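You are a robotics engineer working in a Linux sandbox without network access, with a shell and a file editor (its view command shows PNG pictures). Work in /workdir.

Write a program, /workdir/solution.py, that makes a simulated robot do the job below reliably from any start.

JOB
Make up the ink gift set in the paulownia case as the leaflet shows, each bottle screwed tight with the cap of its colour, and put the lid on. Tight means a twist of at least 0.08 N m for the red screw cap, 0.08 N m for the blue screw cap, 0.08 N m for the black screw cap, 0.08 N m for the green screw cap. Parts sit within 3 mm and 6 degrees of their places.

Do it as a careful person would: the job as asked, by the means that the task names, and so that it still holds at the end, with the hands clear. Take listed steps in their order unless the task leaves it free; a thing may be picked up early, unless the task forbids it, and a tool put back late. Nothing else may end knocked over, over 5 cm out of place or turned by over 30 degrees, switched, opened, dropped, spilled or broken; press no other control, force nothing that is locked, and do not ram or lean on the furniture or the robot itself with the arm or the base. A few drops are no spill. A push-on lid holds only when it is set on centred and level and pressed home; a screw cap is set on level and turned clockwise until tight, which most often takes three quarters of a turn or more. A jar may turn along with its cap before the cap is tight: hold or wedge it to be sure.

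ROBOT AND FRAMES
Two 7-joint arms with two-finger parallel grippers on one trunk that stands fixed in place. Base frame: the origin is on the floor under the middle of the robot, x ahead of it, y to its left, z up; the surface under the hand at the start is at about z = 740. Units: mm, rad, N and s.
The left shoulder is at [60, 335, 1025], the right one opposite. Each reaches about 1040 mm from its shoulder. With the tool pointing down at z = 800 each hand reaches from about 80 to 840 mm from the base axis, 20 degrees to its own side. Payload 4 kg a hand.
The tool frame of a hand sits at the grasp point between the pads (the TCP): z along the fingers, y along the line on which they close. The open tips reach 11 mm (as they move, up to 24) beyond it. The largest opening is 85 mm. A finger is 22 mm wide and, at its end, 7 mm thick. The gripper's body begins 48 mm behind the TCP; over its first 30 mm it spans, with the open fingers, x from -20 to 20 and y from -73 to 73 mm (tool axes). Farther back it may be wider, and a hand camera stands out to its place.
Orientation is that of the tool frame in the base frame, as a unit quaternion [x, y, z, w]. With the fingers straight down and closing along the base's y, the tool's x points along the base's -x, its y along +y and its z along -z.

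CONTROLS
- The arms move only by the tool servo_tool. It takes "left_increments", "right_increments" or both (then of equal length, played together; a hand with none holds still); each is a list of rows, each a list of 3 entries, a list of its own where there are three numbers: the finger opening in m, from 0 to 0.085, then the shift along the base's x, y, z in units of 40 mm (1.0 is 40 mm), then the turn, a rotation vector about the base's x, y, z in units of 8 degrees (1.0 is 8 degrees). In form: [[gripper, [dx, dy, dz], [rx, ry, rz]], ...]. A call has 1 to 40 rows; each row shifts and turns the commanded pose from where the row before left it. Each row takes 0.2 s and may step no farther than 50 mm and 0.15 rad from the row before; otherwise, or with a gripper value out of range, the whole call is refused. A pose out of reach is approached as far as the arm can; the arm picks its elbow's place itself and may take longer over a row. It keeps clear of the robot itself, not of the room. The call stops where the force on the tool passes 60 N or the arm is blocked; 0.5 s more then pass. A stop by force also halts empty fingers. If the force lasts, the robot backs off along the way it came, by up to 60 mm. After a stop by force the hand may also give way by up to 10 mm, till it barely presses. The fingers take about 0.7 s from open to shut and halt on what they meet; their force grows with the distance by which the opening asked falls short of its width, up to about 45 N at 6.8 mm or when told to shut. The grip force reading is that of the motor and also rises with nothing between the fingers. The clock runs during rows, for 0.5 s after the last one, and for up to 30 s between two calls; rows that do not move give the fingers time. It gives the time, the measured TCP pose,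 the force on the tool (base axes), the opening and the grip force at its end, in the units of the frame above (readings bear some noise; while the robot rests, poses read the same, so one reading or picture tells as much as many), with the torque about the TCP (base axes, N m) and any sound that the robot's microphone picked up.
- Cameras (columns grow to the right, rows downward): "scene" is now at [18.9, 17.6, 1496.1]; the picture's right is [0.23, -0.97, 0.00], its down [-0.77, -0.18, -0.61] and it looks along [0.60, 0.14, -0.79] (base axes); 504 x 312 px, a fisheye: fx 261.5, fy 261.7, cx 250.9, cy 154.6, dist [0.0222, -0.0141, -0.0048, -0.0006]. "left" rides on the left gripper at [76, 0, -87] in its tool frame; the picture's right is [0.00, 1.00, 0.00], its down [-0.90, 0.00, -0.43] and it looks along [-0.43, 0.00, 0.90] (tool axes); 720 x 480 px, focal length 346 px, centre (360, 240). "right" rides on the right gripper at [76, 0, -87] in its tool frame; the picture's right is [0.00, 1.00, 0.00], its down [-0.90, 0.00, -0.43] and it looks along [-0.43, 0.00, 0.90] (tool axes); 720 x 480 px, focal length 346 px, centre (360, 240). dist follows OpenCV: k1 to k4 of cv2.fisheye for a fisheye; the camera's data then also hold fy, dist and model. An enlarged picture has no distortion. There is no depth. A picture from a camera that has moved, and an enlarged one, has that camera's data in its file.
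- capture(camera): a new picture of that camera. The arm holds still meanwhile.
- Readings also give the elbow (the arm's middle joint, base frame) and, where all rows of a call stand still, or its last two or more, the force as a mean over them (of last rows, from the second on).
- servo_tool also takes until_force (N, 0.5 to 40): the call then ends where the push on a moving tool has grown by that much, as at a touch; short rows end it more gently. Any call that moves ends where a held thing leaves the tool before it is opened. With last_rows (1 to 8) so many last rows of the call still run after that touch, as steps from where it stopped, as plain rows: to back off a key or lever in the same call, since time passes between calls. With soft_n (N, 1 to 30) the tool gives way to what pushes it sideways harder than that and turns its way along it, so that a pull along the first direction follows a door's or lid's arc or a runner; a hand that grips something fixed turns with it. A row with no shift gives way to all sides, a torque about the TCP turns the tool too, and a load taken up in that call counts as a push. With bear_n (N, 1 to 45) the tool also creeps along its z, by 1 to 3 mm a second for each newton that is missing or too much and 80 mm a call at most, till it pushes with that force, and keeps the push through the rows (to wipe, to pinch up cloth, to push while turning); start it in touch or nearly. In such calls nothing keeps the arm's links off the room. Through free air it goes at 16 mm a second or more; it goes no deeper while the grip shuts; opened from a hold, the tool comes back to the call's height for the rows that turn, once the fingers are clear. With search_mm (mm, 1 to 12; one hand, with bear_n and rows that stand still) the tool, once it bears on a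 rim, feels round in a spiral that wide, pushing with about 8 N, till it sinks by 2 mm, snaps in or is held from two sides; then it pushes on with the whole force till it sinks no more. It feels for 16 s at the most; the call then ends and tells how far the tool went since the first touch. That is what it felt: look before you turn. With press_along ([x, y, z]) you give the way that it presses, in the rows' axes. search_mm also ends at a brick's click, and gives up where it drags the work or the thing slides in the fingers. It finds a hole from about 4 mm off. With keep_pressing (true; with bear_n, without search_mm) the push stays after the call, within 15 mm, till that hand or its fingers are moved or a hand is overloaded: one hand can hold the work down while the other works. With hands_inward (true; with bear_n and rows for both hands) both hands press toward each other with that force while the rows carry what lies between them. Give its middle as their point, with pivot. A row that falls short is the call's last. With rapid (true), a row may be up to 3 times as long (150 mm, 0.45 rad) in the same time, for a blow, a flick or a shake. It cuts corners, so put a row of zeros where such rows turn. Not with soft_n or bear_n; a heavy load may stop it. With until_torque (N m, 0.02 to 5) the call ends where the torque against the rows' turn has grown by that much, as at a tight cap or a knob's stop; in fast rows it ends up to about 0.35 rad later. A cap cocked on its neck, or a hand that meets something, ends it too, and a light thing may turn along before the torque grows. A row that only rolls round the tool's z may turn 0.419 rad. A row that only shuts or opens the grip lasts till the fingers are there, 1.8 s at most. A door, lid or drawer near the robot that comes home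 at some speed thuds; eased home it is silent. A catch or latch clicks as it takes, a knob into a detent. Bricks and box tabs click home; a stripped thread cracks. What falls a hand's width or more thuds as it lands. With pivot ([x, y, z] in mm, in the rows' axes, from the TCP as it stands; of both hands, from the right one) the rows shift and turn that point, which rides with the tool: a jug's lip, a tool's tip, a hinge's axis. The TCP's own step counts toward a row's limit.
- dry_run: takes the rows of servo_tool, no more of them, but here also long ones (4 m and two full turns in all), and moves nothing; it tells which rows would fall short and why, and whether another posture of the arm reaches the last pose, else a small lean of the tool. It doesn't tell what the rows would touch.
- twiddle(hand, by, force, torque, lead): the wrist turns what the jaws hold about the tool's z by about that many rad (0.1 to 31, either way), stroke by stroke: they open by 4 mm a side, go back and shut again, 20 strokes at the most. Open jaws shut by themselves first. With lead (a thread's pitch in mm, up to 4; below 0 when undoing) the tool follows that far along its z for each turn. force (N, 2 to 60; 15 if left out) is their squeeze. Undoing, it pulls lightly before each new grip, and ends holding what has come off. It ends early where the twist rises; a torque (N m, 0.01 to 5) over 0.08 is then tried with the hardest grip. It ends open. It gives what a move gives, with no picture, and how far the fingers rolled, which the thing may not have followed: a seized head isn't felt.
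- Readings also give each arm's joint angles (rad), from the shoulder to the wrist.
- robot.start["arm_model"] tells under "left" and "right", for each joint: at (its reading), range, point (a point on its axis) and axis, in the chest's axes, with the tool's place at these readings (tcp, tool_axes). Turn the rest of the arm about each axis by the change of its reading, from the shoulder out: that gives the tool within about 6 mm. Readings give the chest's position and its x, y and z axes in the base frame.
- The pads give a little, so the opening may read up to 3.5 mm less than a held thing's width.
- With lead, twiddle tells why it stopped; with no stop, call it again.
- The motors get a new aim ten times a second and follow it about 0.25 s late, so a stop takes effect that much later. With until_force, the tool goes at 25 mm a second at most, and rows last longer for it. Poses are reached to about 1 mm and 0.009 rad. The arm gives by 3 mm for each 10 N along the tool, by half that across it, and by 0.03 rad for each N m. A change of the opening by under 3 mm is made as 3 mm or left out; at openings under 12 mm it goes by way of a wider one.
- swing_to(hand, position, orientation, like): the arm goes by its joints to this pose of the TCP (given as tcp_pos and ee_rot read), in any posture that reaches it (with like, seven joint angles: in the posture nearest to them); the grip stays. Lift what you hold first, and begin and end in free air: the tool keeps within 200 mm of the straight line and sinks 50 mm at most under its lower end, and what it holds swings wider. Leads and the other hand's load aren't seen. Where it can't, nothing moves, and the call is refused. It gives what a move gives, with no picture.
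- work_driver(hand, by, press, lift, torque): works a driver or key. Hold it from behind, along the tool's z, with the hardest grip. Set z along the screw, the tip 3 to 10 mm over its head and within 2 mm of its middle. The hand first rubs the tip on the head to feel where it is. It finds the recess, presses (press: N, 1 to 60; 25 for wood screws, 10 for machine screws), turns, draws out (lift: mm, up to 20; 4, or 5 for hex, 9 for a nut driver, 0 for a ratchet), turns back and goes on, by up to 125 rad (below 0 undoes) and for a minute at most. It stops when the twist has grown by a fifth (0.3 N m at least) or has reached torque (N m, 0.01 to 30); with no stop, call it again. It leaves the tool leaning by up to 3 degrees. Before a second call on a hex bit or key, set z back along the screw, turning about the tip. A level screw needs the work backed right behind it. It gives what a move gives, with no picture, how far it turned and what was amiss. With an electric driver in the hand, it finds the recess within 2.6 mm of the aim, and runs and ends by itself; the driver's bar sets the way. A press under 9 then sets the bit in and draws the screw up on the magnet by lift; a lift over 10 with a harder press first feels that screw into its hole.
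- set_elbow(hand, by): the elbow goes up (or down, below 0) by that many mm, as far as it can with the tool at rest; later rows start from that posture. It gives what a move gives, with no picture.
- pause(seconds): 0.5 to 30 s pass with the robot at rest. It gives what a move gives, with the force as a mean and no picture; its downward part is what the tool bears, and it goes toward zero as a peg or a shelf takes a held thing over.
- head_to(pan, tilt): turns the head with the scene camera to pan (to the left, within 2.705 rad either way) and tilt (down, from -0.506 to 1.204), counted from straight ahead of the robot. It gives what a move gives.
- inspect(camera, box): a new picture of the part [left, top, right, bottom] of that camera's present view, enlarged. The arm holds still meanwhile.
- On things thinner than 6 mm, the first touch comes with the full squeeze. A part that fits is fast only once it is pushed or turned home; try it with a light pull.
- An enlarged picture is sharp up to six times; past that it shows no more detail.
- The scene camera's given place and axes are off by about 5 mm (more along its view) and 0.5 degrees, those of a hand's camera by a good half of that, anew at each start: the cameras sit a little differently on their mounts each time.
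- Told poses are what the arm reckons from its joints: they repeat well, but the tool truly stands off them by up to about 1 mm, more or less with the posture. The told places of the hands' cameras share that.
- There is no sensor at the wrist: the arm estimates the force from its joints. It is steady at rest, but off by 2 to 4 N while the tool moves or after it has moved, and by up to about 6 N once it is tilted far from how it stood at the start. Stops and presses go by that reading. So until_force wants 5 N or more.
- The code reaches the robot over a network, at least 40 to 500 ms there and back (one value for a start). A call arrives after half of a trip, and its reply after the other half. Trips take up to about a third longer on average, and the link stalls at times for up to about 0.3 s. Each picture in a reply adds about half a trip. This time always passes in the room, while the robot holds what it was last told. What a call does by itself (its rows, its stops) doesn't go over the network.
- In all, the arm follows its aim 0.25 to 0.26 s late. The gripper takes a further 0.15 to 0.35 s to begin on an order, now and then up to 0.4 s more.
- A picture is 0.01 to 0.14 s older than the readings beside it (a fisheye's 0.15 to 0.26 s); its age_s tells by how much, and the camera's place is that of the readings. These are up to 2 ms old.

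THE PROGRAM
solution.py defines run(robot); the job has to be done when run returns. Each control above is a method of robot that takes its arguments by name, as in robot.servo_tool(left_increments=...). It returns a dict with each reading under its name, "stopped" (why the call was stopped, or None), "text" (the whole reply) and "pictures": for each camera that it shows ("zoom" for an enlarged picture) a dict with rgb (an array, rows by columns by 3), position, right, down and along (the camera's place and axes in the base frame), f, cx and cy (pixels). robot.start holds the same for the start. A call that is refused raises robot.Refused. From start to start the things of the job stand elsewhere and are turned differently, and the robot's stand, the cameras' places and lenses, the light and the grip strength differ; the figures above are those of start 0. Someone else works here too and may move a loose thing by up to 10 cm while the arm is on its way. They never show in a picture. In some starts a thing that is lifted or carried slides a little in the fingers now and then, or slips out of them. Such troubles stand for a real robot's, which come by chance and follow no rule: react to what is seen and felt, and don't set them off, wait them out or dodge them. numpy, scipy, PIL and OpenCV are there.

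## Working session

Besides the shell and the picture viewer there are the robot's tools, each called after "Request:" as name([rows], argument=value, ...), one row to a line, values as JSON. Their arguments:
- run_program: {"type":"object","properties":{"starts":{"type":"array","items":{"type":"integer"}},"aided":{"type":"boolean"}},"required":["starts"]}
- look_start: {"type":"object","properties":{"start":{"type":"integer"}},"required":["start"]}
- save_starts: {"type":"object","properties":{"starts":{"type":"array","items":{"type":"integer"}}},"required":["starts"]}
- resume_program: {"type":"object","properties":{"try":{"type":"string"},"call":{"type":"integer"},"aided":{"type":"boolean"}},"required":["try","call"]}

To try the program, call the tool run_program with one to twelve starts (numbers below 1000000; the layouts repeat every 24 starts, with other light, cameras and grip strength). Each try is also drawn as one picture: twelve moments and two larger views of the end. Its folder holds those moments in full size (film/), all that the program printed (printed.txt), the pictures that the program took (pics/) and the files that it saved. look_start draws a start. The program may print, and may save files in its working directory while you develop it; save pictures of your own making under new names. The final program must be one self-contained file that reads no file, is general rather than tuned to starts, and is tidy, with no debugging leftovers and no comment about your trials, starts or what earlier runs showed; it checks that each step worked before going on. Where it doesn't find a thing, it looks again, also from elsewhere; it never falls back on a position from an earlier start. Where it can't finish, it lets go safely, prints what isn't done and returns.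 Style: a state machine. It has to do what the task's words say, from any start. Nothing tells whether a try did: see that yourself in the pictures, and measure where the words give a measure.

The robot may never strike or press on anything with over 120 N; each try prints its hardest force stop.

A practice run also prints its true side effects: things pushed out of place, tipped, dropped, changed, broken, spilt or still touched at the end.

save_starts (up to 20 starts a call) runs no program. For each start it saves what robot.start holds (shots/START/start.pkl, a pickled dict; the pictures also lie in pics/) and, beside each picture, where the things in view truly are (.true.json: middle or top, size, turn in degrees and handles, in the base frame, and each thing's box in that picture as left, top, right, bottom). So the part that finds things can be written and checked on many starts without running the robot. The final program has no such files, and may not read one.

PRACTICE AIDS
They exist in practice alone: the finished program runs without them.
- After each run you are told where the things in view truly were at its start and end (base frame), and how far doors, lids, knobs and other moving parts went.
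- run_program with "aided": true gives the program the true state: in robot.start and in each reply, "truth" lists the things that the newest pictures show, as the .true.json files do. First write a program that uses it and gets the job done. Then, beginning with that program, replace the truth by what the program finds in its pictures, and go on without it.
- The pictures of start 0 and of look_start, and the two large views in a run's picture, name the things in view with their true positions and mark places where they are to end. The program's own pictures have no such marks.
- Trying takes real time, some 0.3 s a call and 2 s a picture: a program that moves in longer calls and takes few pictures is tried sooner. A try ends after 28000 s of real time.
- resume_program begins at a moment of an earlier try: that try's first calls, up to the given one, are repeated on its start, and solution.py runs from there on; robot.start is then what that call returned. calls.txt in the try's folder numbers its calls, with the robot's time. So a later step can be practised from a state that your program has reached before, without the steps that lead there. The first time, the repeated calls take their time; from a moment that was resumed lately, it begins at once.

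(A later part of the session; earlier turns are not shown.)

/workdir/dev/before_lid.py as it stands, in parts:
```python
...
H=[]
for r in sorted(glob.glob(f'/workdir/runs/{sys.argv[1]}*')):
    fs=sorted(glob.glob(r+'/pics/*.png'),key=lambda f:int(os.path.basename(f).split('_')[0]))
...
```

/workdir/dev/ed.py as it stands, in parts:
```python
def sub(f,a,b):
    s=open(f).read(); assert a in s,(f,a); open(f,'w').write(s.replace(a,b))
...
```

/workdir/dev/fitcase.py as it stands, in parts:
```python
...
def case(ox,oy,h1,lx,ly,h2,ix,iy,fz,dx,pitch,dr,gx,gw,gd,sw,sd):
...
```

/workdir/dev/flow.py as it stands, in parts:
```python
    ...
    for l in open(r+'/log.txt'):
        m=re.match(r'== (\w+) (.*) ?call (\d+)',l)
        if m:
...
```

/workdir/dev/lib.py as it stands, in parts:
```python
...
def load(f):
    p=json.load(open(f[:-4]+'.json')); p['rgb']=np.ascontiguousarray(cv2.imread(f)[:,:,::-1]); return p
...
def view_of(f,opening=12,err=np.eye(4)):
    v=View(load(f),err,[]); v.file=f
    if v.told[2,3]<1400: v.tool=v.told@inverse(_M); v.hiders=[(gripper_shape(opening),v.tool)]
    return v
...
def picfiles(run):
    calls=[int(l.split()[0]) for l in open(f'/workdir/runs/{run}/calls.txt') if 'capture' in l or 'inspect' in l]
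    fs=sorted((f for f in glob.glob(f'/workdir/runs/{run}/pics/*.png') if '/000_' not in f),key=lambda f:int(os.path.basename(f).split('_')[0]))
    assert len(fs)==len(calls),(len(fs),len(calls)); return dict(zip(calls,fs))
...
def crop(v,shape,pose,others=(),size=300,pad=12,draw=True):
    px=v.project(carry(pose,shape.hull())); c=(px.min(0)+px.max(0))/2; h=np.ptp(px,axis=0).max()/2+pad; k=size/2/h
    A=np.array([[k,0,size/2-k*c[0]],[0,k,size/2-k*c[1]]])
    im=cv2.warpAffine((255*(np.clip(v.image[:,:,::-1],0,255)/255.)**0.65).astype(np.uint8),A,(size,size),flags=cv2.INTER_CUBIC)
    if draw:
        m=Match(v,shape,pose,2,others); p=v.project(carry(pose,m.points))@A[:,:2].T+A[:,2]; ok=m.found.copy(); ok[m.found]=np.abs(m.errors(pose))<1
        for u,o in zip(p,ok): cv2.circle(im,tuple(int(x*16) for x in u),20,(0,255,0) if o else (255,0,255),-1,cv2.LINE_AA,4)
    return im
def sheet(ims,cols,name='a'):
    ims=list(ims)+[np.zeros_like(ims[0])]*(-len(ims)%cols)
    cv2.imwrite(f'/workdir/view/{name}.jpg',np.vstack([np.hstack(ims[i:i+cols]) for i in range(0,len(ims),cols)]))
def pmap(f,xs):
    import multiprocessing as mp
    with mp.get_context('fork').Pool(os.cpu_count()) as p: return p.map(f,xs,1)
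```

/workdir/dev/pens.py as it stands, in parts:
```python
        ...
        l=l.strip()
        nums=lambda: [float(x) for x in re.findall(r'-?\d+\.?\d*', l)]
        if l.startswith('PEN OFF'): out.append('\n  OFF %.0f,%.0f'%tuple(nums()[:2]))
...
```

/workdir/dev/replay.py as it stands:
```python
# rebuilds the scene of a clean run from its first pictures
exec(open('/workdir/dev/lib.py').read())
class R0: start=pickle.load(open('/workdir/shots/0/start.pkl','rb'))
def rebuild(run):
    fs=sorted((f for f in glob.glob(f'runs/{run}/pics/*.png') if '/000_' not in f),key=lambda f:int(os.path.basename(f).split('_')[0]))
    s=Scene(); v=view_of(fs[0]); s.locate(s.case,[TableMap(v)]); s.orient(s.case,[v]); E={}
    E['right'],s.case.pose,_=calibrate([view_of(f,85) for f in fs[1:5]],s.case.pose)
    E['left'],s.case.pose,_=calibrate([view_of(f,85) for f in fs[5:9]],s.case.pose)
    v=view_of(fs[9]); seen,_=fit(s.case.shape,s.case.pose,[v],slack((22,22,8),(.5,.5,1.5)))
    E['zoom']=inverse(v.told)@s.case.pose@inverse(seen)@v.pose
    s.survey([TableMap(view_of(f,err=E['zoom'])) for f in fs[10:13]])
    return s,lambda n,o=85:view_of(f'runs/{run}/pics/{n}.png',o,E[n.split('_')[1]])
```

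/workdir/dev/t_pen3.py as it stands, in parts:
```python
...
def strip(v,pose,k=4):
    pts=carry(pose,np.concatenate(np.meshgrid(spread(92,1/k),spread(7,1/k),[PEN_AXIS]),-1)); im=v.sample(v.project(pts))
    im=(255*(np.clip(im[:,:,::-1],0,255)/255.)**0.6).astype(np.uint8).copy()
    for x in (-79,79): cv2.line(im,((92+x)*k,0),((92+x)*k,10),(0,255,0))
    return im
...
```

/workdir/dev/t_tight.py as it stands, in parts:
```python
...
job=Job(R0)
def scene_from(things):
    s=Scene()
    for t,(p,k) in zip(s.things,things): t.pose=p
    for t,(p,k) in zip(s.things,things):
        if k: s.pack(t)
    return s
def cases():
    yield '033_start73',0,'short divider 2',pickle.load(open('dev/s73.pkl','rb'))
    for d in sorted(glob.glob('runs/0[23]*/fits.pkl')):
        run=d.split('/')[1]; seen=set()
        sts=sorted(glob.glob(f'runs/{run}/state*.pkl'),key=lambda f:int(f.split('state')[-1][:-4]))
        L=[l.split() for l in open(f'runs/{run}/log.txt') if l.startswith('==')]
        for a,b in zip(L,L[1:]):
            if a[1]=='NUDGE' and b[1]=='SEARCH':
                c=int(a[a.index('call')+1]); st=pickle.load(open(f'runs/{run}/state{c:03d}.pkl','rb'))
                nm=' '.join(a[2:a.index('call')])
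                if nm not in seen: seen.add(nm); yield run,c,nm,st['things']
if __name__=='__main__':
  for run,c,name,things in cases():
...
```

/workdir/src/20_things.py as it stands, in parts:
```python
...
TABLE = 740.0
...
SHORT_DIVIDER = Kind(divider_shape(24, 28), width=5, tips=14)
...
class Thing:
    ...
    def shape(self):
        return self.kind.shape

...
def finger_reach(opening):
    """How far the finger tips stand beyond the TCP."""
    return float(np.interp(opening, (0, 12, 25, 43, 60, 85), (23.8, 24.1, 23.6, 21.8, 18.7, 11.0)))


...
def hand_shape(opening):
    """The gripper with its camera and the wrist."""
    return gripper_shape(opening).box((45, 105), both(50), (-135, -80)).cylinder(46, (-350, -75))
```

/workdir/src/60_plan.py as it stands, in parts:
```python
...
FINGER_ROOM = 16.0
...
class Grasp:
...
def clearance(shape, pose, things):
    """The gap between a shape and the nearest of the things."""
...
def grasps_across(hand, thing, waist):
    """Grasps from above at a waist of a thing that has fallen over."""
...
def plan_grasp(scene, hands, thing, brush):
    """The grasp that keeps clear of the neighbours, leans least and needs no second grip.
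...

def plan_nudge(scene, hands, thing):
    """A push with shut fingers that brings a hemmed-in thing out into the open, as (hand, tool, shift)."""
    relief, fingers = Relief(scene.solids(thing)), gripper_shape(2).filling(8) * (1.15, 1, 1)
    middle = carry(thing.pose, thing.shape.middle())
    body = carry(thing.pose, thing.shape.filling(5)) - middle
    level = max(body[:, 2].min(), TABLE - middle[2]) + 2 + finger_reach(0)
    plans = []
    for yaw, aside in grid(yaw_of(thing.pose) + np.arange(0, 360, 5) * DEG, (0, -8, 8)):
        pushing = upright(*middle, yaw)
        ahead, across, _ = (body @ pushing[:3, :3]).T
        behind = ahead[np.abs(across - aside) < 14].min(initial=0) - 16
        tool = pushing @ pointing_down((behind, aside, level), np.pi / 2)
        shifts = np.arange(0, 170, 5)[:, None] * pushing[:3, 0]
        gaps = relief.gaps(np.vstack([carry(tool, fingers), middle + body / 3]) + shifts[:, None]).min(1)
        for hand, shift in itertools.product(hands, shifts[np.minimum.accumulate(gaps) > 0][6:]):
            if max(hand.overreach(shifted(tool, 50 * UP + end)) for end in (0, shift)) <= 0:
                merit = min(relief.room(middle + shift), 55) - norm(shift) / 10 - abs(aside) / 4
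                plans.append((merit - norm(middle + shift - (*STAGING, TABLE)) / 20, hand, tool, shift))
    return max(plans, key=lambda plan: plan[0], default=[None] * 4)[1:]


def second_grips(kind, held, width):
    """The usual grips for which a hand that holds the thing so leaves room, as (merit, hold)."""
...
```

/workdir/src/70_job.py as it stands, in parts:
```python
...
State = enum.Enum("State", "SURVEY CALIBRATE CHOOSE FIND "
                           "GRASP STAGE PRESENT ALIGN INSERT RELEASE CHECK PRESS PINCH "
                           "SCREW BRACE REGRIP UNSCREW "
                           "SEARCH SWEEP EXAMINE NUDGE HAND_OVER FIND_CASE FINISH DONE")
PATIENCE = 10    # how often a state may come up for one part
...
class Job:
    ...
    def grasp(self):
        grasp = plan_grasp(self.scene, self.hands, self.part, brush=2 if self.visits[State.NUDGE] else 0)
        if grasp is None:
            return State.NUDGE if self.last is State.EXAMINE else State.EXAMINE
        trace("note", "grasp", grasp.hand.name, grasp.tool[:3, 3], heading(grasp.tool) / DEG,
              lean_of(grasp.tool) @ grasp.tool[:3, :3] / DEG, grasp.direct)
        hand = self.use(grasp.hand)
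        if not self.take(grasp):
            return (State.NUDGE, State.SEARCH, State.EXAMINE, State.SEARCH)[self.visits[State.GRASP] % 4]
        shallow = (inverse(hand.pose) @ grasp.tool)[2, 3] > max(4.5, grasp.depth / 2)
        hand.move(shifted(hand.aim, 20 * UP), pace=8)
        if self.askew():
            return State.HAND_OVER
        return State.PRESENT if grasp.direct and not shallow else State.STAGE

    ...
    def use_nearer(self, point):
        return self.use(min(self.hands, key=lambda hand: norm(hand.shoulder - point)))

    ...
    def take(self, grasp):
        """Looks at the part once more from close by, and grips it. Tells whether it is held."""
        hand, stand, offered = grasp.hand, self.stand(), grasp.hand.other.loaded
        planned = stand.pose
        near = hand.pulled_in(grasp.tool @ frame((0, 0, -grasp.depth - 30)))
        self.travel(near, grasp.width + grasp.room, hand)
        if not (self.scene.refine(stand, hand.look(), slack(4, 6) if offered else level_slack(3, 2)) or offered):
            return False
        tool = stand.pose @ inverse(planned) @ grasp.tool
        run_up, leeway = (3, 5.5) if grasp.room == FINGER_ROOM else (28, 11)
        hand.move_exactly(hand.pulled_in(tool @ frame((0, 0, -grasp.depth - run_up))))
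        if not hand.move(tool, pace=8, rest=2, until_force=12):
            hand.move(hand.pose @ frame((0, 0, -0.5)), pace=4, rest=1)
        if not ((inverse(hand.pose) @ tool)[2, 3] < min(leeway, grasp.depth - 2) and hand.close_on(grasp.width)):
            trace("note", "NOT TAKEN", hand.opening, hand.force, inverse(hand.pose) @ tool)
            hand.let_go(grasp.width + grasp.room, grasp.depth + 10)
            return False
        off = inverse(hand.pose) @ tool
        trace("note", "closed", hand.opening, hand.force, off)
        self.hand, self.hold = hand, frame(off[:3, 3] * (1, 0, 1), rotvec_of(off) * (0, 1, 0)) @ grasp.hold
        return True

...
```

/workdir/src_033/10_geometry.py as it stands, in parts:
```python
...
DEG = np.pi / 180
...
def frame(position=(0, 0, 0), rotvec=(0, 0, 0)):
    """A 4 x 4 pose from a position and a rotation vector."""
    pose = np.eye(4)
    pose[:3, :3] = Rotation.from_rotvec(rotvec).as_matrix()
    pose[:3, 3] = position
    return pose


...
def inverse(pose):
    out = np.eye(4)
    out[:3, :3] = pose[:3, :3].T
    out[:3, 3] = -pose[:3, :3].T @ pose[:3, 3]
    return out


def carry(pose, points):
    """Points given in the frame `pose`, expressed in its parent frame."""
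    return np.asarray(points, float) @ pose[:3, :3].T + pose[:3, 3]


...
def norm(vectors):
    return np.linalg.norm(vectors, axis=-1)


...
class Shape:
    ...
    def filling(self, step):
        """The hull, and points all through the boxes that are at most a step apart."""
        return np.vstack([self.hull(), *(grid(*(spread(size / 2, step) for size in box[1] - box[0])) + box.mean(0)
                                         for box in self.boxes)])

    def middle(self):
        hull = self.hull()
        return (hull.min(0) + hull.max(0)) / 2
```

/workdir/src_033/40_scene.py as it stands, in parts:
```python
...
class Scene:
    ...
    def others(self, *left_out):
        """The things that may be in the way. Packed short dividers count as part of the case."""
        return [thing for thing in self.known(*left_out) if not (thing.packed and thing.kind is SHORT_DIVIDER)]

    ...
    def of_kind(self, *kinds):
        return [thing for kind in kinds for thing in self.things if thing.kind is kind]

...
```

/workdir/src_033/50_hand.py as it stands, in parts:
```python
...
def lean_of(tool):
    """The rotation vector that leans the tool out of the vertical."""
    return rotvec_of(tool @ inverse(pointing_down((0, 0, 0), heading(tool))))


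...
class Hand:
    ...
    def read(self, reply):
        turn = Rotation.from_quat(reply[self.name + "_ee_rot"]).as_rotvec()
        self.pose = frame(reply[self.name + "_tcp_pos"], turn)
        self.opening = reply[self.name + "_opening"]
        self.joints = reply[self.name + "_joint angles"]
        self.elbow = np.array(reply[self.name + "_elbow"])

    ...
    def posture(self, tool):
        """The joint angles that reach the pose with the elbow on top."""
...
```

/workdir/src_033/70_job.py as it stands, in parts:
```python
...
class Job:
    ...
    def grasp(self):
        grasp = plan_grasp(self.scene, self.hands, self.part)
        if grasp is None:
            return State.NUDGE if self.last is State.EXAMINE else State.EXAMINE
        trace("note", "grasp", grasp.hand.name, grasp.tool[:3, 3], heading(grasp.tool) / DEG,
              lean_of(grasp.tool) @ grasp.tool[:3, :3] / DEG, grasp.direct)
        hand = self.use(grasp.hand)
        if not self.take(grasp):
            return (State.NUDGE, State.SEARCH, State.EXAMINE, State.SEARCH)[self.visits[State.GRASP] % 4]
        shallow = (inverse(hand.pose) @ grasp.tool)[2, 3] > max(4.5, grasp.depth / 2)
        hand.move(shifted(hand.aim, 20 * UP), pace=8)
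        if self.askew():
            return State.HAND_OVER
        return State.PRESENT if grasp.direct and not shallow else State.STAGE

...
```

Request:
run_program(starts=[24,25,26,27,28,29], aided=true)

```text
start 24: the program ran to its end; ended at 1275 s after 534 calls; force stops 0; side effects: none; picture: runs/034_start24/film.png
truly, at the start (base frame, mm): long divider middle [711.0, 288.0, 763.0], turned -97.0 degrees; short divider middle [677.0, 383.0, 763.0], turned -7.0 degrees; short divider middle [670.0, 323.0, 763.0], turned -7.0 degrees; short divider middle [664.0, 264.0, 763.0], turned -7.0 degrees; short divider middle [657.0, 204.0, 763.0], turned -7.0 degrees; square red ink bottle middle [543.0, 312.0, 765.0], turned -92.0 degrees; square blue ink bottle middle [396.0, -108.0, 765.0], turned 178.0 degrees; square black ink bottle middle [660.0, 82.0, 765.0], turned 67.0 degrees; square green ink bottle middle [418.0, 340.0, 765.0], turned -108.0 degrees; porcelain rinse cup middle [408.0, -222.0, 764.0], turned 169.0 degrees; flocked pen bed middle [558.0, -406.0, 752.0], turned -138.0 degrees; gift glass pen middle [701.0, -34.0, 757.0], turned -127.0 degrees; paulownia case lid middle [835.0, -385.0, 766.0], turned 68.0 degrees; red screw cap middle [369.0, -385.0, 748.0], turned -126.0 degrees; blue screw cap middle [439.0, 87.0, 748.0], turned -161.0 degrees; black screw cap middle [678.0, -159.0, 748.0], turned 72.0 degrees
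truly, at the end (base frame, mm): long divider middle [557.0, -49.0, 760.0], turned -90.0 degrees; short divider middle [532.0, 25.0, 760.0], turned -1.0 degrees; short divider middle [531.0, -12.0, 747.0], turned -81.0 degrees; short divider middle [531.0, -73.0, 760.0], turned 180.0 degrees; short divider middle [565.0, -130.0, 769.0], turned 117.0 degrees; square red ink bottle middle [543.0, 312.0, 765.0], turned -92.0 degrees; square blue ink bottle middle [396.0, -108.0, 765.0], turned 178.0 degrees; square black ink bottle middle [660.0, 82.0, 765.0], turned 67.0 degrees; square green ink bottle middle [418.0, 340.0, 765.0], turned -108.0 degrees; porcelain rinse cup middle [408.0, -222.0, 764.0], turned 169.0 degrees; flocked pen bed middle [558.0, -406.0, 752.0], turned -138.0 degrees; gift glass pen middle [701.0, -34.0, 757.0], turned -127.0 degrees; paulownia case lid middle [835.0, -385.0, 766.0], turned 68.0 degrees; red screw cap middle [369.0, -385.0, 748.0], turned -126.0 degrees; blue screw cap middle [439.0, 87.0, 748.0], turned -161.0 degrees; black screw cap middle [678.0, -159.0, 748.0], turned 72.0 degrees
The long divider slipped out of the fingers during GRASP.
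The short divider 1 slipped out of the fingers during PRESENT.
The short divider 1 slipped out of the fingers during ALIGN.
The short divider 2 slipped out of the fingers during ALIGN.
The short divider 2 isn't seen where it was expected.
The short divider 2 isn't seen where it was expected.
The short divider 3 slipped out of the fingers during ALIGN.
The short divider 4 slipped out of the fingers during ALIGN.
The short divider 4 isn't seen where it was expected.
The short divider 4 isn't seen where it was expected.
Not done: short divider 2, short divider 4, pen bed, pen, red bottle, blue bottle, black bottle, green bottle, red cap, blue cap, black cap, green cap, cup, lid

start 25: the program ran to its end; ended at 1379 s after 498 calls; force stops 0; side effects: none; picture: runs/034_start25/film.png
truly, at the start (base frame, mm): long divider middle [728.0, 176.0, 763.0], turned -92.0 degrees; short divider middle [687.0, 268.0, 763.0], turned -2.0 degrees; short divider middle [685.0, 208.0, 763.0], turned -2.0 degrees; short divider middle [683.0, 148.0, 763.0], turned -2.0 degrees; short divider middle [681.0, 88.0, 763.0], turned -2.0 degrees; square red ink bottle middle [509.0, 182.0, 765.0], turned 111.0 degrees; square blue ink bottle middle [573.0, 325.0, 765.0], turned 19.0 degrees; square black ink bottle middle [433.0, 422.0, 765.0], turned -115.0 degrees; square green ink bottle middle [692.0, 401.0, 765.0], turned 130.0 degrees; porcelain rinse cup middle [369.0, -119.0, 764.0], turned -15.0 degrees; flocked pen bed middle [581.0, -364.0, 752.0], turned -88.0 degrees; gift glass pen middle [680.0, -150.0, 757.0], turned -79.0 degrees; paulownia case lid middle [728.0, -389.0, 766.0], turned -70.0 degrees; red screw cap middle [428.0, -61.0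, 748.0], turned -61.0 degrees; blue screw cap middle [465.0, -275.0, 748.0], turned -73.0 degrees; black screw cap middle [474.0, -418.0, 748.0], turned 140.0 degrees
truly, at the end (base frame, mm): long divider middle [554.0, -51.0, 760.0], turned -90.0 degrees; short divider middle [530.0, 47.0, 763.0], turned -133.0 degrees; short divider middle [534.0, -7.0, 763.0], turned 180.0 degrees; short divider middle [529.0, -75.0, 760.0], turned 180.0 degrees; short divider middle [526.0, -112.0, 747.0], turned -92.0 degrees; square red ink bottle middle [509.0, 182.0, 765.0], turned 111.0 degrees; square blue ink bottle middle [573.0, 325.0, 765.0], turned 19.0 degrees; square black ink bottle middle [433.0, 422.0, 765.0], turned -115.0 degrees; square green ink bottle middle [692.0, 401.0, 765.0], turned 130.0 degrees; porcelain rinse cup middle [369.0, -119.0, 764.0], turned -15.0 degrees; flocked pen bed middle [581.0, -364.0, 752.0], turned -88.0 degrees; gift glass pen middle [680.0, -150.0, 757.0], turned -79.0 degrees; paulownia case lid middle [728.0, -389.0, 766.0], turned -70.0 degrees; red screw cap middle [425.0, -59.0, 748.0], turned -64.0 degrees; blue screw cap middle [465.0, -275.0, 748.0], turned -73.0 degrees; black screw cap middle [474.0, -418.0, 748.0], turned 140.0 degrees
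The short divider 1 slipped out of the fingers during ALIGN.
The short divider 1 isn't seen where it was expected.
The short divider 1 isn't seen where it was expected.
The short divider 2 slipped out of the fingers during ALIGN.
The short divider 2 isn't seen where it was expected.
The short divider 2 isn't seen where it was expected.
The short divider 3 slipped out of the fingers during ALIGN.
The short divider 4 slipped out of the fingers during ALIGN.
The short divider 4 isn't seen where it was expected.
The short divider 4 isn't seen where it was expected.
Not done: short divider 1, short divider 2, short divider 4, pen bed, pen, red bottle, blue bottle, black bottle, green bottle, red cap, blue cap, black cap, green cap, cup, lid

start 26: the program ran to its end; ended at 1210 s after 483 calls; force stops 0; side effects: none; picture: runs/034_start26/film.png
truly, at the start (base frame, mm): long divider middle [683.0, 353.0, 763.0], turned -82.0 degrees; short divider middle [627.0, 436.0, 763.0], turned 8.0 degrees; short divider middle [635.0, 376.0, 763.0], turned 8.0 degrees; short divider middle [644.0, 317.0, 763.0], turned 8.0 degrees; short divider middle [652.0, 257.0, 763.0], turned 8.0 degrees; square red ink bottle middle [420.0, -70.0, 765.0], turned 100.0 degrees; square blue ink bottle middle [422.0, 357.0, 765.0], turned 86.0 degrees; square black ink bottle middle [513.0, 544.0, 765.0], turned -130.0 degrees; square green ink bottle middle [525.0, 421.0, 765.0], turned -3.0 degrees; porcelain rinse cup middle [748.0, -45.0, 764.0], turned 109.0 degrees; flocked pen bed middle [432.0, -192.0, 752.0], turned 165.0 degrees; gift glass pen middle [696.0, 86.0, 757.0], turned -96.0 degrees; paulownia case lid middle [770.0, -347.0, 766.0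], turned -16.0 degrees; red screw cap middle [381.0, -363.0, 748.0], turned -21.0 degrees; blue screw cap middle [599.0, -121.0, 748.0], turned -126.0 degrees; black screw cap middle [423.0, -273.0, 748.0], turned 47.0 degrees
truly, at the end (base frame, mm): long divider middle [553.0, 53.0, 760.0], turned -90.0 degrees; short divider middle [527.0, 126.0, 760.0], turned 1.0 degrees; short divider middle [530.0, 113.0, 765.0], turned -89.0 degrees; short divider middle [529.0, 35.0, 769.0], turned -174.0 degrees; short divider middle [532.0, -50.0, 763.0], turned 95.0 degrees; square red ink bottle middle [420.0, -70.0, 765.0], turned 100.0 degrees; square blue ink bottle middle [422.0, 357.0, 765.0], turned 86.0 degrees; square black ink bottle middle [513.0, 544.0, 765.0], turned -130.0 degrees; square green ink bottle middle [525.0, 421.0, 765.0], turned -3.0 degrees; porcelain rinse cup middle [748.0, -45.0, 764.0], turned 109.0 degrees; flocked pen bed middle [432.0, -192.0, 752.0], turned 165.0 degrees; gift glass pen middle [696.0, 86.0, 757.0], turned -96.0 degrees; paulownia case lid middle [770.0, -347.0, 766.0], turned -16.0 degrees; red screw cap middle [381.0, -363.0, 748.0], turned -21.0 degrees; blue screw cap middle [599.0, -121.0, 748.0], turned -126.0 degrees; black screw cap middle [423.0, -273.0, 748.0], turned 47.0 degrees
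The short divider 1 slipped out of the fingers during ALIGN.
The short divider 2 slipped out of the fingers during ALIGN.
The short divider 2 isn't seen where it was expected.
The short divider 2 isn't seen where it was expected.
The short divider 3 slipped out of the fingers during ALIGN.
The short divider 3 isn't seen where it was expected.
The short divider 3 isn't seen where it was expected.
The short divider 4 slipped out of the fingers during ALIGN.
The short divider 4 isn't seen where it was expected.
The short divider 4 isn't seen where it was expected.
Not done: short divider 2, short divider 3, short divider 4, pen bed, pen, red bottle, blue bottle, black bottle, green bottle, red cap, blue cap, black cap, green cap, cup, lid

start 27: the program ran to its end; ended at 1396 s after 623 calls; force stops 0; side effects: none; picture: runs/034_start27/film.png
truly, at the start (base frame, mm): long divider middle [801.0, 239.0, 763.0], turned -96.0 degrees; short divider middle [766.0, 333.0, 763.0], turned -6.0 degrees; short divider middle [754.0, 214.0, 763.0], turned -6.0 degrees; short divider middle [748.0, 154.0, 763.0], turned -6.0 degrees; square red ink bottle middle [403.0, 37.0, 765.0], turned 176.0 degrees; square blue ink bottle middle [555.0, 184.0, 765.0], turned 93.0 degrees; square black ink bottle middle [467.0, 437.0, 765.0], turned 165.0 degrees; square green ink bottle middle [663.0, 166.0, 765.0], turned 16.0 degrees; porcelain rinse cup middle [607.0, -339.0, 764.0], turned -6.0 degrees; flocked pen bed middle [546.0, -518.0, 752.0], turned 156.0 degrees; gift glass pen middle [723.0, 10.0, 757.0], turned -95.0 degrees; paulownia case lid middle [762.0, -345.0, 766.0], turned 95.0 degrees; red screw cap middle [461.0, 11.0, 748.0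], turned -52.0 degrees; blue screw cap middle [482.0, -115.0, 748.0], turned -21.0 degrees; black screw cap middle [479.0, -284.0, 748.0], turned -118.0 degrees; green screw cap middle [557.0, -415.0, 748.0], turned 86.0 degrees
truly, at the end (base frame, mm): long divider middle [607.0, -61.0, 760.0], turned -89.0 degrees; short divider middle [581.0, 12.0, 760.0], turned 1.0 degrees; short divider middle [581.0, -37.0, 760.0], turned 0.0 degrees; short divider middle [582.0, -86.0, 760.0], turned 1.0 degrees; short divider middle [584.0, -110.0, 763.0], turned -167.0 degrees; square red ink bottle middle [403.0, 37.0, 765.0], turned 176.0 degrees; square blue ink bottle middle [555.0, 184.0, 765.0], turned 93.0 degrees; square black ink bottle middle [467.0, 437.0, 765.0], turned 165.0 degrees; square green ink bottle middle [663.0, 166.0, 765.0], turned 16.0 degrees; porcelain rinse cup middle [607.0, -339.0, 764.0], turned -6.0 degrees; flocked pen bed middle [546.0, -518.0, 752.0], turned 156.0 degrees; gift glass pen middle [723.0, 10.0, 757.0], turned -95.0 degrees; paulownia case lid middle [762.0, -345.0, 766.0], turned 95.0 degrees; red screw cap middle [461.0, 11.0, 748.0], turned -52.0 degrees; blue screw cap middle [482.0, -115.0, 748.0], turned -21.0 degrees; black screw cap middle [479.0, -284.0, 748.0], turned -118.0 degrees
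The short divider 1 slipped out of the fingers during ALIGN.
The short divider 2 slipped out of the fingers during ALIGN.
The short divider 3 slipped out of the fingers during ALIGN.
The short divider 4 slipped out of the fingers during ALIGN.
The short divider 4 isn't seen where it was expected.
The short divider 4 isn't seen where it was expected.
Not done: short divider 4, pen bed, pen, red bottle, blue bottle, black bottle, green bottle, red cap, blue cap, black cap, green cap, cup, lid

start 28: the program ran to its end; ended at 1774 s after 601 calls; force stops 0; side effects: none; picture: runs/034_start28/film.png
truly, at the start (base frame, mm): long divider middle [737.0, 286.0, 763.0], turned -77.0 degrees; short divider middle [674.0, 364.0, 763.0], turned 13.0 degrees; short divider middle [687.0, 305.0, 763.0], turned 13.0 degrees; short divider middle [700.0, 247.0, 763.0], turned 13.0 degrees; short divider middle [714.0, 188.0, 763.0], turned 13.0 degrees; square red ink bottle middle [413.0, -111.0, 765.0], turned 156.0 degrees; square blue ink bottle middle [301.0, 266.0, 765.0], turned 81.0 degrees; square black ink bottle middle [497.0, 355.0, 765.0], turned 74.0 degrees; square green ink bottle middle [539.0, 505.0, 765.0], turned 30.0 degrees; porcelain rinse cup middle [535.0, -367.0, 764.0], turned 108.0 degrees; flocked pen bed middle [634.0, -455.0, 752.0], turned -3.0 degrees; gift glass pen middle [642.0, -36.0, 757.0], turned -86.0 degrees; paulownia case lid middle [728.0, -346.0, 766.0], turned -2.0 degrees; red screw cap middle [497.0, -286.0, 748.0], turned -9.0 degrees; blue screw cap middle [723.0, -17.0, 748.0], turned 25.0 degrees; black screw cap middle [434.0, -494.0, 748.0], turned 148.0 degrees
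truly, at the end (base frame, mm): long divider middle [555.0, -41.0, 760.0], turned -91.0 degrees; short divider middle [531.0, 49.0, 759.0], turned 179.0 degrees; short divider middle [569.0, -6.0, 760.0], turned 71.0 degrees; short divider middle [534.0, -16.0, 747.0], turned -92.0 degrees; short divider middle [527.0, -139.0, 763.0], turned 6.0 degrees; square red ink bottle middle [413.0, -111.0, 765.0], turned 156.0 degrees; square blue ink bottle middle [301.0, 266.0, 765.0], turned 81.0 degrees; square black ink bottle middle [497.0, 355.0, 765.0], turned 74.0 degrees; square green ink bottle middle [539.0, 505.0, 765.0], turned 30.0 degrees; porcelain rinse cup middle [535.0, -367.0, 764.0], turned 108.0 degrees; flocked pen bed middle [634.0, -455.0, 752.0], turned -3.0 degrees; gift glass pen middle [642.0, -36.0, 757.0], turned -86.0 degrees; paulownia case lid middle [728.0, -346.0, 766.0], turned -2.0 degrees; red screw cap middle [497.0, -286.0, 748.0], turned -9.0 degrees; blue screw cap middle [723.0, -17.0, 748.0], turned 25.0 degrees; black screw cap middle [434.0, -494.0, 748.0], turned 148.0 degrees
The short divider 1 slipped out of the fingers during ALIGN.
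The short divider 1 isn't seen where it was expected.
The short divider 1 isn't seen where it was expected.
The short divider 2 slipped out of the fingers during ALIGN.
The short divider 2 isn't seen where it was expected.
The short divider 2 isn't seen where it was expected.
The short divider 3 slipped out of the fingers during ALIGN.
The short divider 3 isn't seen where it was expected.
The short divider 3 isn't seen where it was expected.
The short divider 4 slipped out of the fingers during ALIGN.
The short divider 4 isn't seen where it was expected.
The short divider 4 isn't seen where it was expected.
Not done: short divider 1, short divider 2, short divider 3, short divider 4, pen bed, pen, red bottle, blue bottle, black bottle, green bottle, red cap, blue cap, black cap, green cap, cup, lid

start 29: the program ran to its end; ended at 1259 s after 560 calls; force stops 0; side effects: none; picture: runs/034_start29/film.png
truly, at the start (base frame, mm): long divider middle [714.0, 395.0, 763.0], turned -95.0 degrees; short divider middle [678.0, 489.0, 763.0], turned -5.0 degrees; short divider middle [672.0, 429.0, 763.0], turned -5.0 degrees; short divider middle [667.0, 369.0, 763.0], turned -5.0 degrees; short divider middle [662.0, 309.0, 763.0], turned -5.0 degrees; square red ink bottle middle [439.0, 92.0, 765.0], turned 157.0 degrees; square blue ink bottle middle [759.0, 73.0, 765.0], turned -60.0 degrees; square black ink bottle middle [564.0, 325.0, 765.0], turned -66.0 degrees; square green ink bottle middle [526.0, 411.0, 765.0], turned -169.0 degrees; porcelain rinse cup middle [304.0, 18.0, 764.0], turned -47.0 degrees; flocked pen bed middle [442.0, -216.0, 752.0], turned -151.0 degrees; gift glass pen middle [682.0, 69.0, 757.0], turned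 -88.0 degrees; paulownia case lid middle [778.0, -240.0, 766.0], turned -15.0 degrees; red screw cap middle [440.0, -371.0, 748.0], turned 154.0 degrees; blue screw cap middle [690.0, -66.0, 748.0], turned -81.0 degrees; black screw cap middle [559.0, -83.0, 748.0], turned 85.0 degrees
truly, at the end (base frame, mm): long divider middle [554.0, 69.0, 760.0], turned -88.0 degrees; short divider middle [530.0, 164.0, 747.0], turned -88.0 degrees; short divider middle [528.0, 93.0, 760.0], turned 2.0 degrees; short divider middle [531.0, -5.0, 765.0], turned -178.0 degrees; short divider middle [536.0, 16.0, 747.0], turned -89.0 degrees; square red ink bottle middle [439.0, 92.0, 765.0], turned 157.0 degrees; square blue ink bottle middle [759.0, 73.0, 765.0], turned -60.0 degrees; square black ink bottle middle [564.0, 325.0, 765.0], turned -66.0 degrees; square green ink bottle middle [526.0, 411.0, 765.0], turned -169.0 degrees; porcelain rinse cup middle [304.0, 18.0, 764.0], turned -47.0 degrees; flocked pen bed middle [442.0, -216.0, 752.0], turned -151.0 degrees; gift glass pen middle [682.0, 69.0, 757.0], turned -88.0 degrees; paulownia case lid middle [778.0, -240.0, 766.0], turned -15.0 degrees; red screw cap middle [440.0, -371.0, 748.0], turned 154.0 degrees; blue screw cap middle [690.0, -66.0, 748.0], turned -81.0 degrees; black screw cap middle [559.0, -83.0, 748.0], turned 85.0 degrees
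The short divider 1 slipped out of the fingers during ALIGN.
The short divider 1 isn't seen where it was expected.
The short divider 1 isn't seen where it was expected.
The short divider 2 slipped out of the fingers during ALIGN.
The short divider 3 slipped out of the fingers during ALIGN.
The short divider 4 slipped out of the fingers during ALIGN.
The short divider 4 isn't seen where it was expected.
The short divider 4 isn't seen where it was expected.
The case isn't seen where it stood.
Not done: short divider 1, pen bed, pen, red bottle, blue bottle, black bottle, green bottle, red cap, blue cap, black cap, green cap, cup, lid
```

```bash
cd /workdir; cat > dev/cells.py <<'E'
# cells.py RUNPREFIX: compact story of each dropped short divider
import sys,re,glob,os
for r in sorted(glob.glob(f'/workdir/runs/{sys.argv[1]}*')):
    out={}; part=''; on=False; first=False
    for l in open(r+'/log.txt'):
        m=re.match(r'== (\w+) (.*) ?call (\d+)',l); n=[float(x) for x in re.findall(r'-?\d+\.?\d*',l)]
        if m:
            if m[2].strip()!=part: on=False
            part=m[2].strip(); on|=m[1]=='EXAMINE' and 'short' in part; first=m[1]=='EXAMINE'
            t={'EXAMINE':'\n      E@'+m[3],'SEARCH':'SEARCH','FIND':'f','NUDGE':'N','HAND_OVER':'H','STAGE':'S','INSERT':'I','CHECK':'C','PRESS':'P','TIP':'TIP'}.get(m[1])
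        elif 'examine ' in l and first: first=False; t=re.sub(r'.*examine (\S+) (\S+) \S+ (\[.*?\]) (tilt \d+) (T:\[.*?\]).*',r'\2 \4 \5',l.strip())
        elif ' grasp ' in l: t='g'
        elif 'NOT TAKEN' in l: t='x(open %.0f short %.0f)'%(n[0],n[6])
        elif ' closed ' in l: t='got(%.0f)'%n[6]
        elif ' nudge ' in l: t='pushed'
        elif 'SKIPPED' in l: t='SKIPPED'
        elif 'SLIP' in l: t='SLIP'
        else: t=None
        if t and on: out.setdefault(part,[]).append(t)
    for p,t in out.items():
        s=' '.join(t).split('\n'); print(r[-7:],p[-1],'FAIL' if 'SKIPPED' in t else 'ok',' |'.join(x.strip() for x in s[:1+int(sys.argv[2])]))
E
python3 dev/cells.py 034 2 | cut -c1-230
```

```text
start24 1 ok  |E@134 0.84 tilt 179 T:[1.35 1.32 0.54] g got(0) SLIP |E@171 0.75 tilt 153 T:[2.08 1.20 1.25] g got(1) I C
start24 2 FAIL  |E@248 0.84 tilt 94 T:[0.88 -0.24 1.09] N |E@267 0.84 tilt 95 T:[0.86 0.05 0.74] N SEARCH f g SEARCH
start24 3 ok  |E@347 0.94 tilt 89 T:[0.54 -0.78 1.31] g got(1) H got(0) I C
start24 4 FAIL  |E@448 0.86 tilt 53 T:[0.27 0.05 1.10] N |E@470 0.85 tilt 53 T:[0.37 -0.12 0.99] N SEARCH f g SEARCH
start25 1 FAIL  |E@116 0.80 tilt 89 T:[-0.29 -0.57 -1.47] N |E@132 0.77 tilt 88 T:[-0.20 -0.45 -1.44] N SEARCH f g SEARCH
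start25 2 FAIL  |E@211 0.80 tilt 90 T:[-0.02 -0.01 -1.26] N |E@233 0.84 tilt 90 T:[-0.34 -0.12 -0.97] N SEARCH f g SEARCH
start25 3 ok  |E@312 0.80 tilt 91 T:[-0.57 -0.06 -1.58] g got(1) H got(0) I C
start25 4 FAIL  |E@409 0.84 tilt 89 T:[-0.43 0.16 -0.53] N |E@431 0.68 tilt 90 T:[2.42 -0.31 -0.13] N SEARCH f g SEARCH
start26 1 ok  |E@113 0.89 tilt 34 T:[-1.09 -0.55 -0.62] g got(0) I C
start26 2 FAIL  |E@194 0.80 tilt 91 T:[-0.55 0.16 -0.45] N pushed |E@219 0.87 tilt 90 T:[-0.80 0.01 -0.68] N SEARCH f g N SEARCH
start26 3 FAIL  |E@306 0.87 tilt 90 T:[-0.71 0.02 0.00] N |E@322 0.89 tilt 90 T:[-0.78 -0.01 -0.53] N SEARCH f g SEARCH
start26 4 FAIL  |E@403 0.78 tilt 90 T:[0.98 0.89 0.26] N |E@424 0.83 tilt 89 T:[0.64 0.76 -0.48] N SEARCH f g SEARCH
start27 1 ok  |E@112 0.91 tilt 90 T:[-0.53 -0.17 0.79] g got(1) H got(-0) I I I C
start27 2 ok  |E@290 0.84 tilt 180 T:[-1.06 -0.27 0.75] g got(-0) I C
start27 3 ok  |E@369 0.87 tilt 87 T:[0.21 -0.72 1.54] g got(0) H got(-0) I I I C
start27 4 FAIL  |E@543 0.85 tilt 97 T:[0.28 -0.70 0.15] N |E@562 0.77 tilt 97 T:[0.24 -0.70 0.13] N SEARCH f g SEARCH
start28 1 FAIL  |E@122 0.88 tilt 111 T:[0.25 2.51 -0.04] N pushed |E@145 0.84 tilt 88 T:[0.51 1.97 -0.55] N pushed
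start28 2 FAIL  |E@275 0.95 tilt 89 T:[0.29 2.39 -0.08] N |E@291 0.83 tilt 90 T:[0.43 2.07 -0.50] N SEARCH f g SEARCH
start28 3 FAIL  |E@404 0.80 tilt 91 T:[0.80 0.19 -0.42] N |E@425 0.84 tilt 90 T:[0.62 2.33 -0.57] N SEARCH f g SEARCH
start28 4 FAIL  |E@518 0.73 tilt 91 T:[-0.05 0.14 -1.26] N |E@539 0.72 tilt 90 T:[0.28 -0.05 -0.57] N SEARCH f g SEARCH
start29 1 FAIL  |E@127 0.82 tilt 90 T:[0.37 -0.78 -1.28] N |E@143 0.86 tilt 90 T:[0.46 -0.91 -1.18] N SEARCH f g SEARCH
start29 2 ok  |E@223 0.89 tilt 91 T:[0.10 -1.02 -0.09] N pushed |E@247 0.95 tilt 89 T:[0.60 -0.52 -0.77] g got(2) H got(-0) I C
start29 3 ok  |E@340 0.92 tilt 90 T:[0.61 -1.03 -0.85] g got(2) H got(0) I C
start29 4 ok  |E@434 0.79 tilt 91 T:[0.82 -0.90 -1.41] N pushed |E@456 0.92 tilt 97 T:[0.54 -1.88 1.01] N SEARCH f SEARCH
```

```bash
cd /workdir; export OMP_NUM_THREADS=1 OPENBLAS_NUM_THREADS=1; cat > dev/t_cells.py <<'E'
exec(open('/workdir/dev/t_tight.py').read().split("def cases")[0])
def cases(prefix):
    for d in sorted(glob.glob(f'runs/{prefix}*/log.txt')):
        run=d.split('/')[1]; seen=set()
        L=[l.split() for l in open(d) if l.startswith('==')]
        for a in L:
            nm=' '.join(a[2:a.index('call')])
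            if a[1]=='NUDGE' and nm not in seen and 'short' in nm:
                seen.add(nm); c=int(a[a.index('call')+1]); st=pickle.load(open(f'runs/{run}/state{c:03d}.pkl','rb'))
                s=scene_from(st['things']); yield run,c,s,next(p for p in s.parts if p.name==nm),st
if __name__=='__main__':
  ims=[]
  for run,c,s,t,st in cases('034'):
    rel=inverse(s.case.pose)@t.pose; nb=[o for o in s.others(t) if o.kind is not SHORT_DIVIDER]
    mk=[g for h in job.hands for w in t.kind.waists for g in grasps_across(h,t,w)]
    gap=lambda g,room: clearance(hand_shape(g.width+room),g.tool,nb)
    g=max(mk,key=lambda g:gap(g,8))
    print(run[-2:],t.name[-1],carry(rel,t.shape.middle()).round(),'x',rel[:3,0].round(1),'z',rel[:3,2].round(1),'gap %.1f w %.0f'%(gap(g,8),g.width),'2nd',any(second_grips(t.kind,g.hold,g.width)))
    v=view_of(picfiles(run)[c],err=st['head']); ims.append(cv2.putText(crop(v,t.shape,t.pose,size=250,pad=60,draw=False),run[-2:]+' '+t.name[-1],(5,20),0,.6,(0,255,255),2))
  sheet(ims,6)
E
python3 dev/t_cells.py
```

```text
24 2 [-36. -22.   8.] x [ 1.   0.2 -0. ] z [ 0.2 -1.   0.1] gap -5.4 w 30 2nd False
24 4 [82. 12. 30.] x [ 0.7  0.3 -0.7] z [ 0.7 -0.3  0.6] gap -2.0 w 5 2nd False
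25 1 [-97. -19.  23.] x [-0.5  0.5  0.7] z [0.7 0.7 0. ] gap -5.1 w 30 2nd False
25 2 [-44. -13.  23.] x [0.  0.7 0.7] z [-1. -0.  0.] gap 3.6 w 30 2nd False
25 4 [-44. -15.  22.] x [0.  0.7 0.7] z [ 1. -0.  0.] gap -5.8 w 30 2nd False
26 2 [-35. -20.  29.] x [0. 0. 1.] z [-0.2 -1.   0. ] gap 6.4 w 5 2nd False
26 3 [-61. -18.  25.] x [ 0.6  0.  -0.8] z [-0.  1.  0.] gap -5.5 w 30 2nd False
26 4 [101. -15.  23.] x [0.7 0.1 0.7] z [-0.1  1.   0. ] gap -5.0 w 30 2nd False
27 4 [ 49. -18.  23.] x [ 0.2 -0.8 -0.6] z [1.  0.1 0.1] gap -5.3 w 30 2nd False
28 1 [-53. -15.  24.] x [0.6 0.6 0.5] z [-0.8  0.5  0.4] gap -2.3 w 30 2nd False
28 2 [-91. -19.  19.] x [-0.  -0.9 -0.5] z [ 1. -0.  0.] gap -3.1 w 30 2nd False
28 3 [-88. -19.  19.] x [0.  0.9 0.5] z [ 1. -0.  0.] gap -1.0 w 30 2nd False
28 4 [100. -22.  22.] x [ 0.1 -0.7  0.7] z [1.  0.1 0. ] gap -5.9 w 30 2nd False
29 1 [-105.  -17.   23.] x [-0.7 -0.   0.7] z [0. 1. 0.] gap -6.3 w 30 2nd False
29 2 [-23. -76.   2.] x [0.9 0.5 0. ] z [ 0.5 -0.9  0. ] gap -3.1 w 48 2nd True
29 4 [ 44. -14.  22.] x [-0.7 -0.   0.7] z [0. 1. 0.] gap -4.0 w 30 2nd False
```

View /workdir/view/a.jpg

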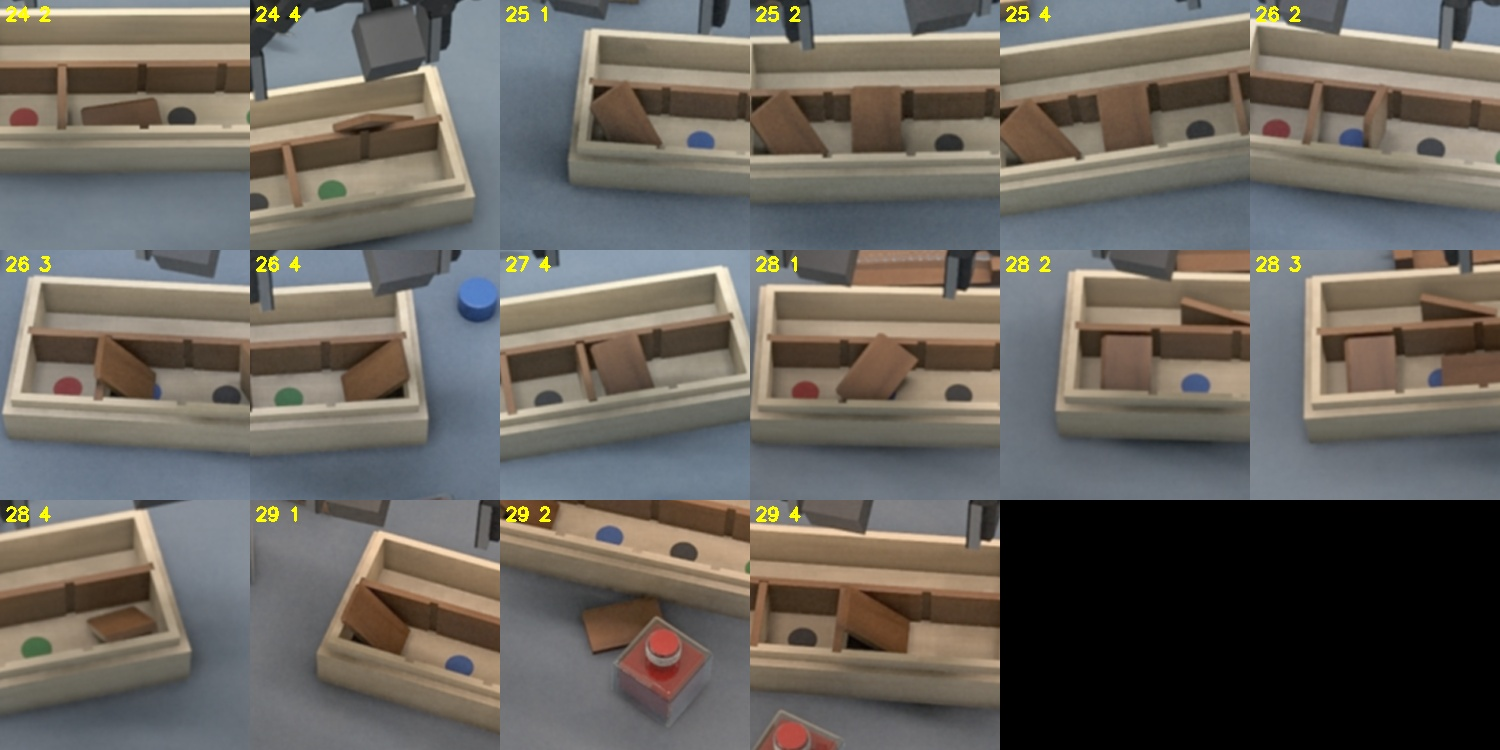

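```bash
cd /workdir; export OMP_NUM_THREADS=1 OPENBLAS_NUM_THREADS=1; cp src_033/60_plan.py src/60_plan.py; python3 - <<'E'
exec(open('dev/ed.py').read())
sub(P,'''def plan_nudge(''','''def plan_pluck(scene, hand, thing, brush):
    """A shallow grasp that just lifts a hemmed-in thing out. The fingers may brush past others by that much."""
    neighbours, body, room = scene.others(thing), thing.shape.filling(2), FINGER_ROOM / 2
    upper_end = np.copysign(body[:, 0].max(), thing.pose[2, 0])
    plans = []
    for share in (0, 0.3, 0.6, 0.9) if thing.kind.sides else (0,):
        for deep in grasps_across(hand, thing, thing.shape.middle() + (share * upper_end, 0, 0)):
            beside, _, ahead = carry(deep.hold, body).T
            deepest = finger_reach(deep.width) - ahead[np.abs(beside) < 9].min()
            for bite in [bite for bite in (3, 4, 6, 9, 13) if bite < deepest]:
                back = frame((0, 0, bite - deepest))
                grasp = Grasp(hand, deep.tool @ back, inverse(back) @ deep.hold, deep.width, bite + 2, room=room)
                gap = min(clearance(hand_shape(deep.width + wider), grasp.tool, neighbours) for wider in (0, room))
                if gap > -brush:
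                    plans.append((min(gap, 1.5) + np.log(bite) - 2 * norm(lean_of(grasp.tool))
                                  - abs(share * upper_end) / 100 - abs(hand.posture(grasp.tool)[6]) / 50, grasp))
    return max(plans, key=lambda plan: plan[0], default=(0, None))[1]


def plan_nudge(''')
sub(J,'''        grasp = plan_grasp(self.scene, self.hands, self.part, brush=2 if self.visits[State.NUDGE] else 0)
''','''        grasp = plan_grasp(self.scene, self.hands, self.part)
        if grasp is None and self.last in (State.EXAMINE, State.NUDGE):
            brush = 2 if self.visits[State.NUDGE] else 0
            grasp = plan_pluck(self.scene, self.use_nearer(self.part.position), self.part, brush)
''')
E
cat > dev/t_pluck.py <<'E'
exec(open('/workdir/dev/t_cells.py').read().split("if __name__")[0])
X=[(r,s,t) for r,c,s,t,st in cases(sys.argv[1])]; s=scene_from(pickle.load(open('dev/s73.pkl','rb'))); X.append(('73',s,s.parts[2]))
def one(i):
    run,s,t=X[i]
    for o in s.of_kind(SHORT_DIVIDER):
        if o is not t and not o.packed: o.pose=None
    t0=time.time(); h=min(job.hands,key=lambda h:norm(h.shoulder-t.position)); g=plan_pluck(s,h,t,2)
    if g is None: return run[-2:],t.name[-1],None
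    return run[-2:],t.name[-1],'w %.0f bite %.0f gap %.1f lean %.0f tip z %.1f'%(g.width,g.depth-2,clearance(hand_shape(g.width+8),g.tool,s.others(t)),norm(lean_of(g.tool))/DEG,carry(g.tool,np.array([0,0,finger_reach(g.width)]))[2]-TABLE),'%.0f s'%(time.time()-t0)
for r in pmap(one,range(len(X))): print(*r)
E
python3 dev/t_pluck.py 034; sed -n 195,204p src/10_geometry.py
```

```text
24 2 w 48 bite 4 gap 0.4 lean 12 tip z 8.0 5 s
24 4 w 5 bite 13 gap 5.7 lean 27 tip z 43.3 6 s
25 1 w 30 bite 3 gap 3.0 lean 0 tip z 38.2 6 s
25 2 w 30 bite 13 gap 3.6 lean 0 tip z 21.2 6 s
25 4 w 30 bite 4 gap 2.4 lean 0 tip z 36.6 6 s
26 2 w 5 bite 13 gap 9.1 lean 0 tip z 39.7 12 s
26 3 w 30 bite 9 gap 1.5 lean 0 tip z 36.7 6 s
26 4 w 30 bite 4 gap 2.4 lean 0 tip z 37.6 6 s
27 4 w 30 bite 3 gap 2.2 lean 0 tip z 36.4 6 s
28 1 w 30 bite 6 gap 5.0 lean 21 tip z 32.2 9 s
28 2 w 30 bite 3 gap -1.4 lean 18 tip z 31.5 7 s
28 3 w 30 bite 13 gap -1.0 lean 0 tip z 13.0 7 s
28 4 w 30 bite 3 gap 1.6 lean 0 tip z 36.8 6 s
29 1 w 30 bite 4 gap 2.5 lean 0 tip z 37.7 6 s
29 2 None
29 4 w 30 bite 3 gap 2.3 lean 0 tip z 36.5 6 s
73 2 w 48 bite 6 gap 2.4 lean 6 tip z 28.8 12 s
    def filling(self, step):
        """The hull, and points all through the boxes that are at most a step apart."""
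        return np.vstack([self.hull(), *(grid(*(spread(size / 2, step) for size in box[1] - box[0])) + box.mean(0)
                                         for box in self.boxes)])

    def middle(self):
        hull = self.hull()
        return (hull.min(0) + hull.max(0)) / 2
```

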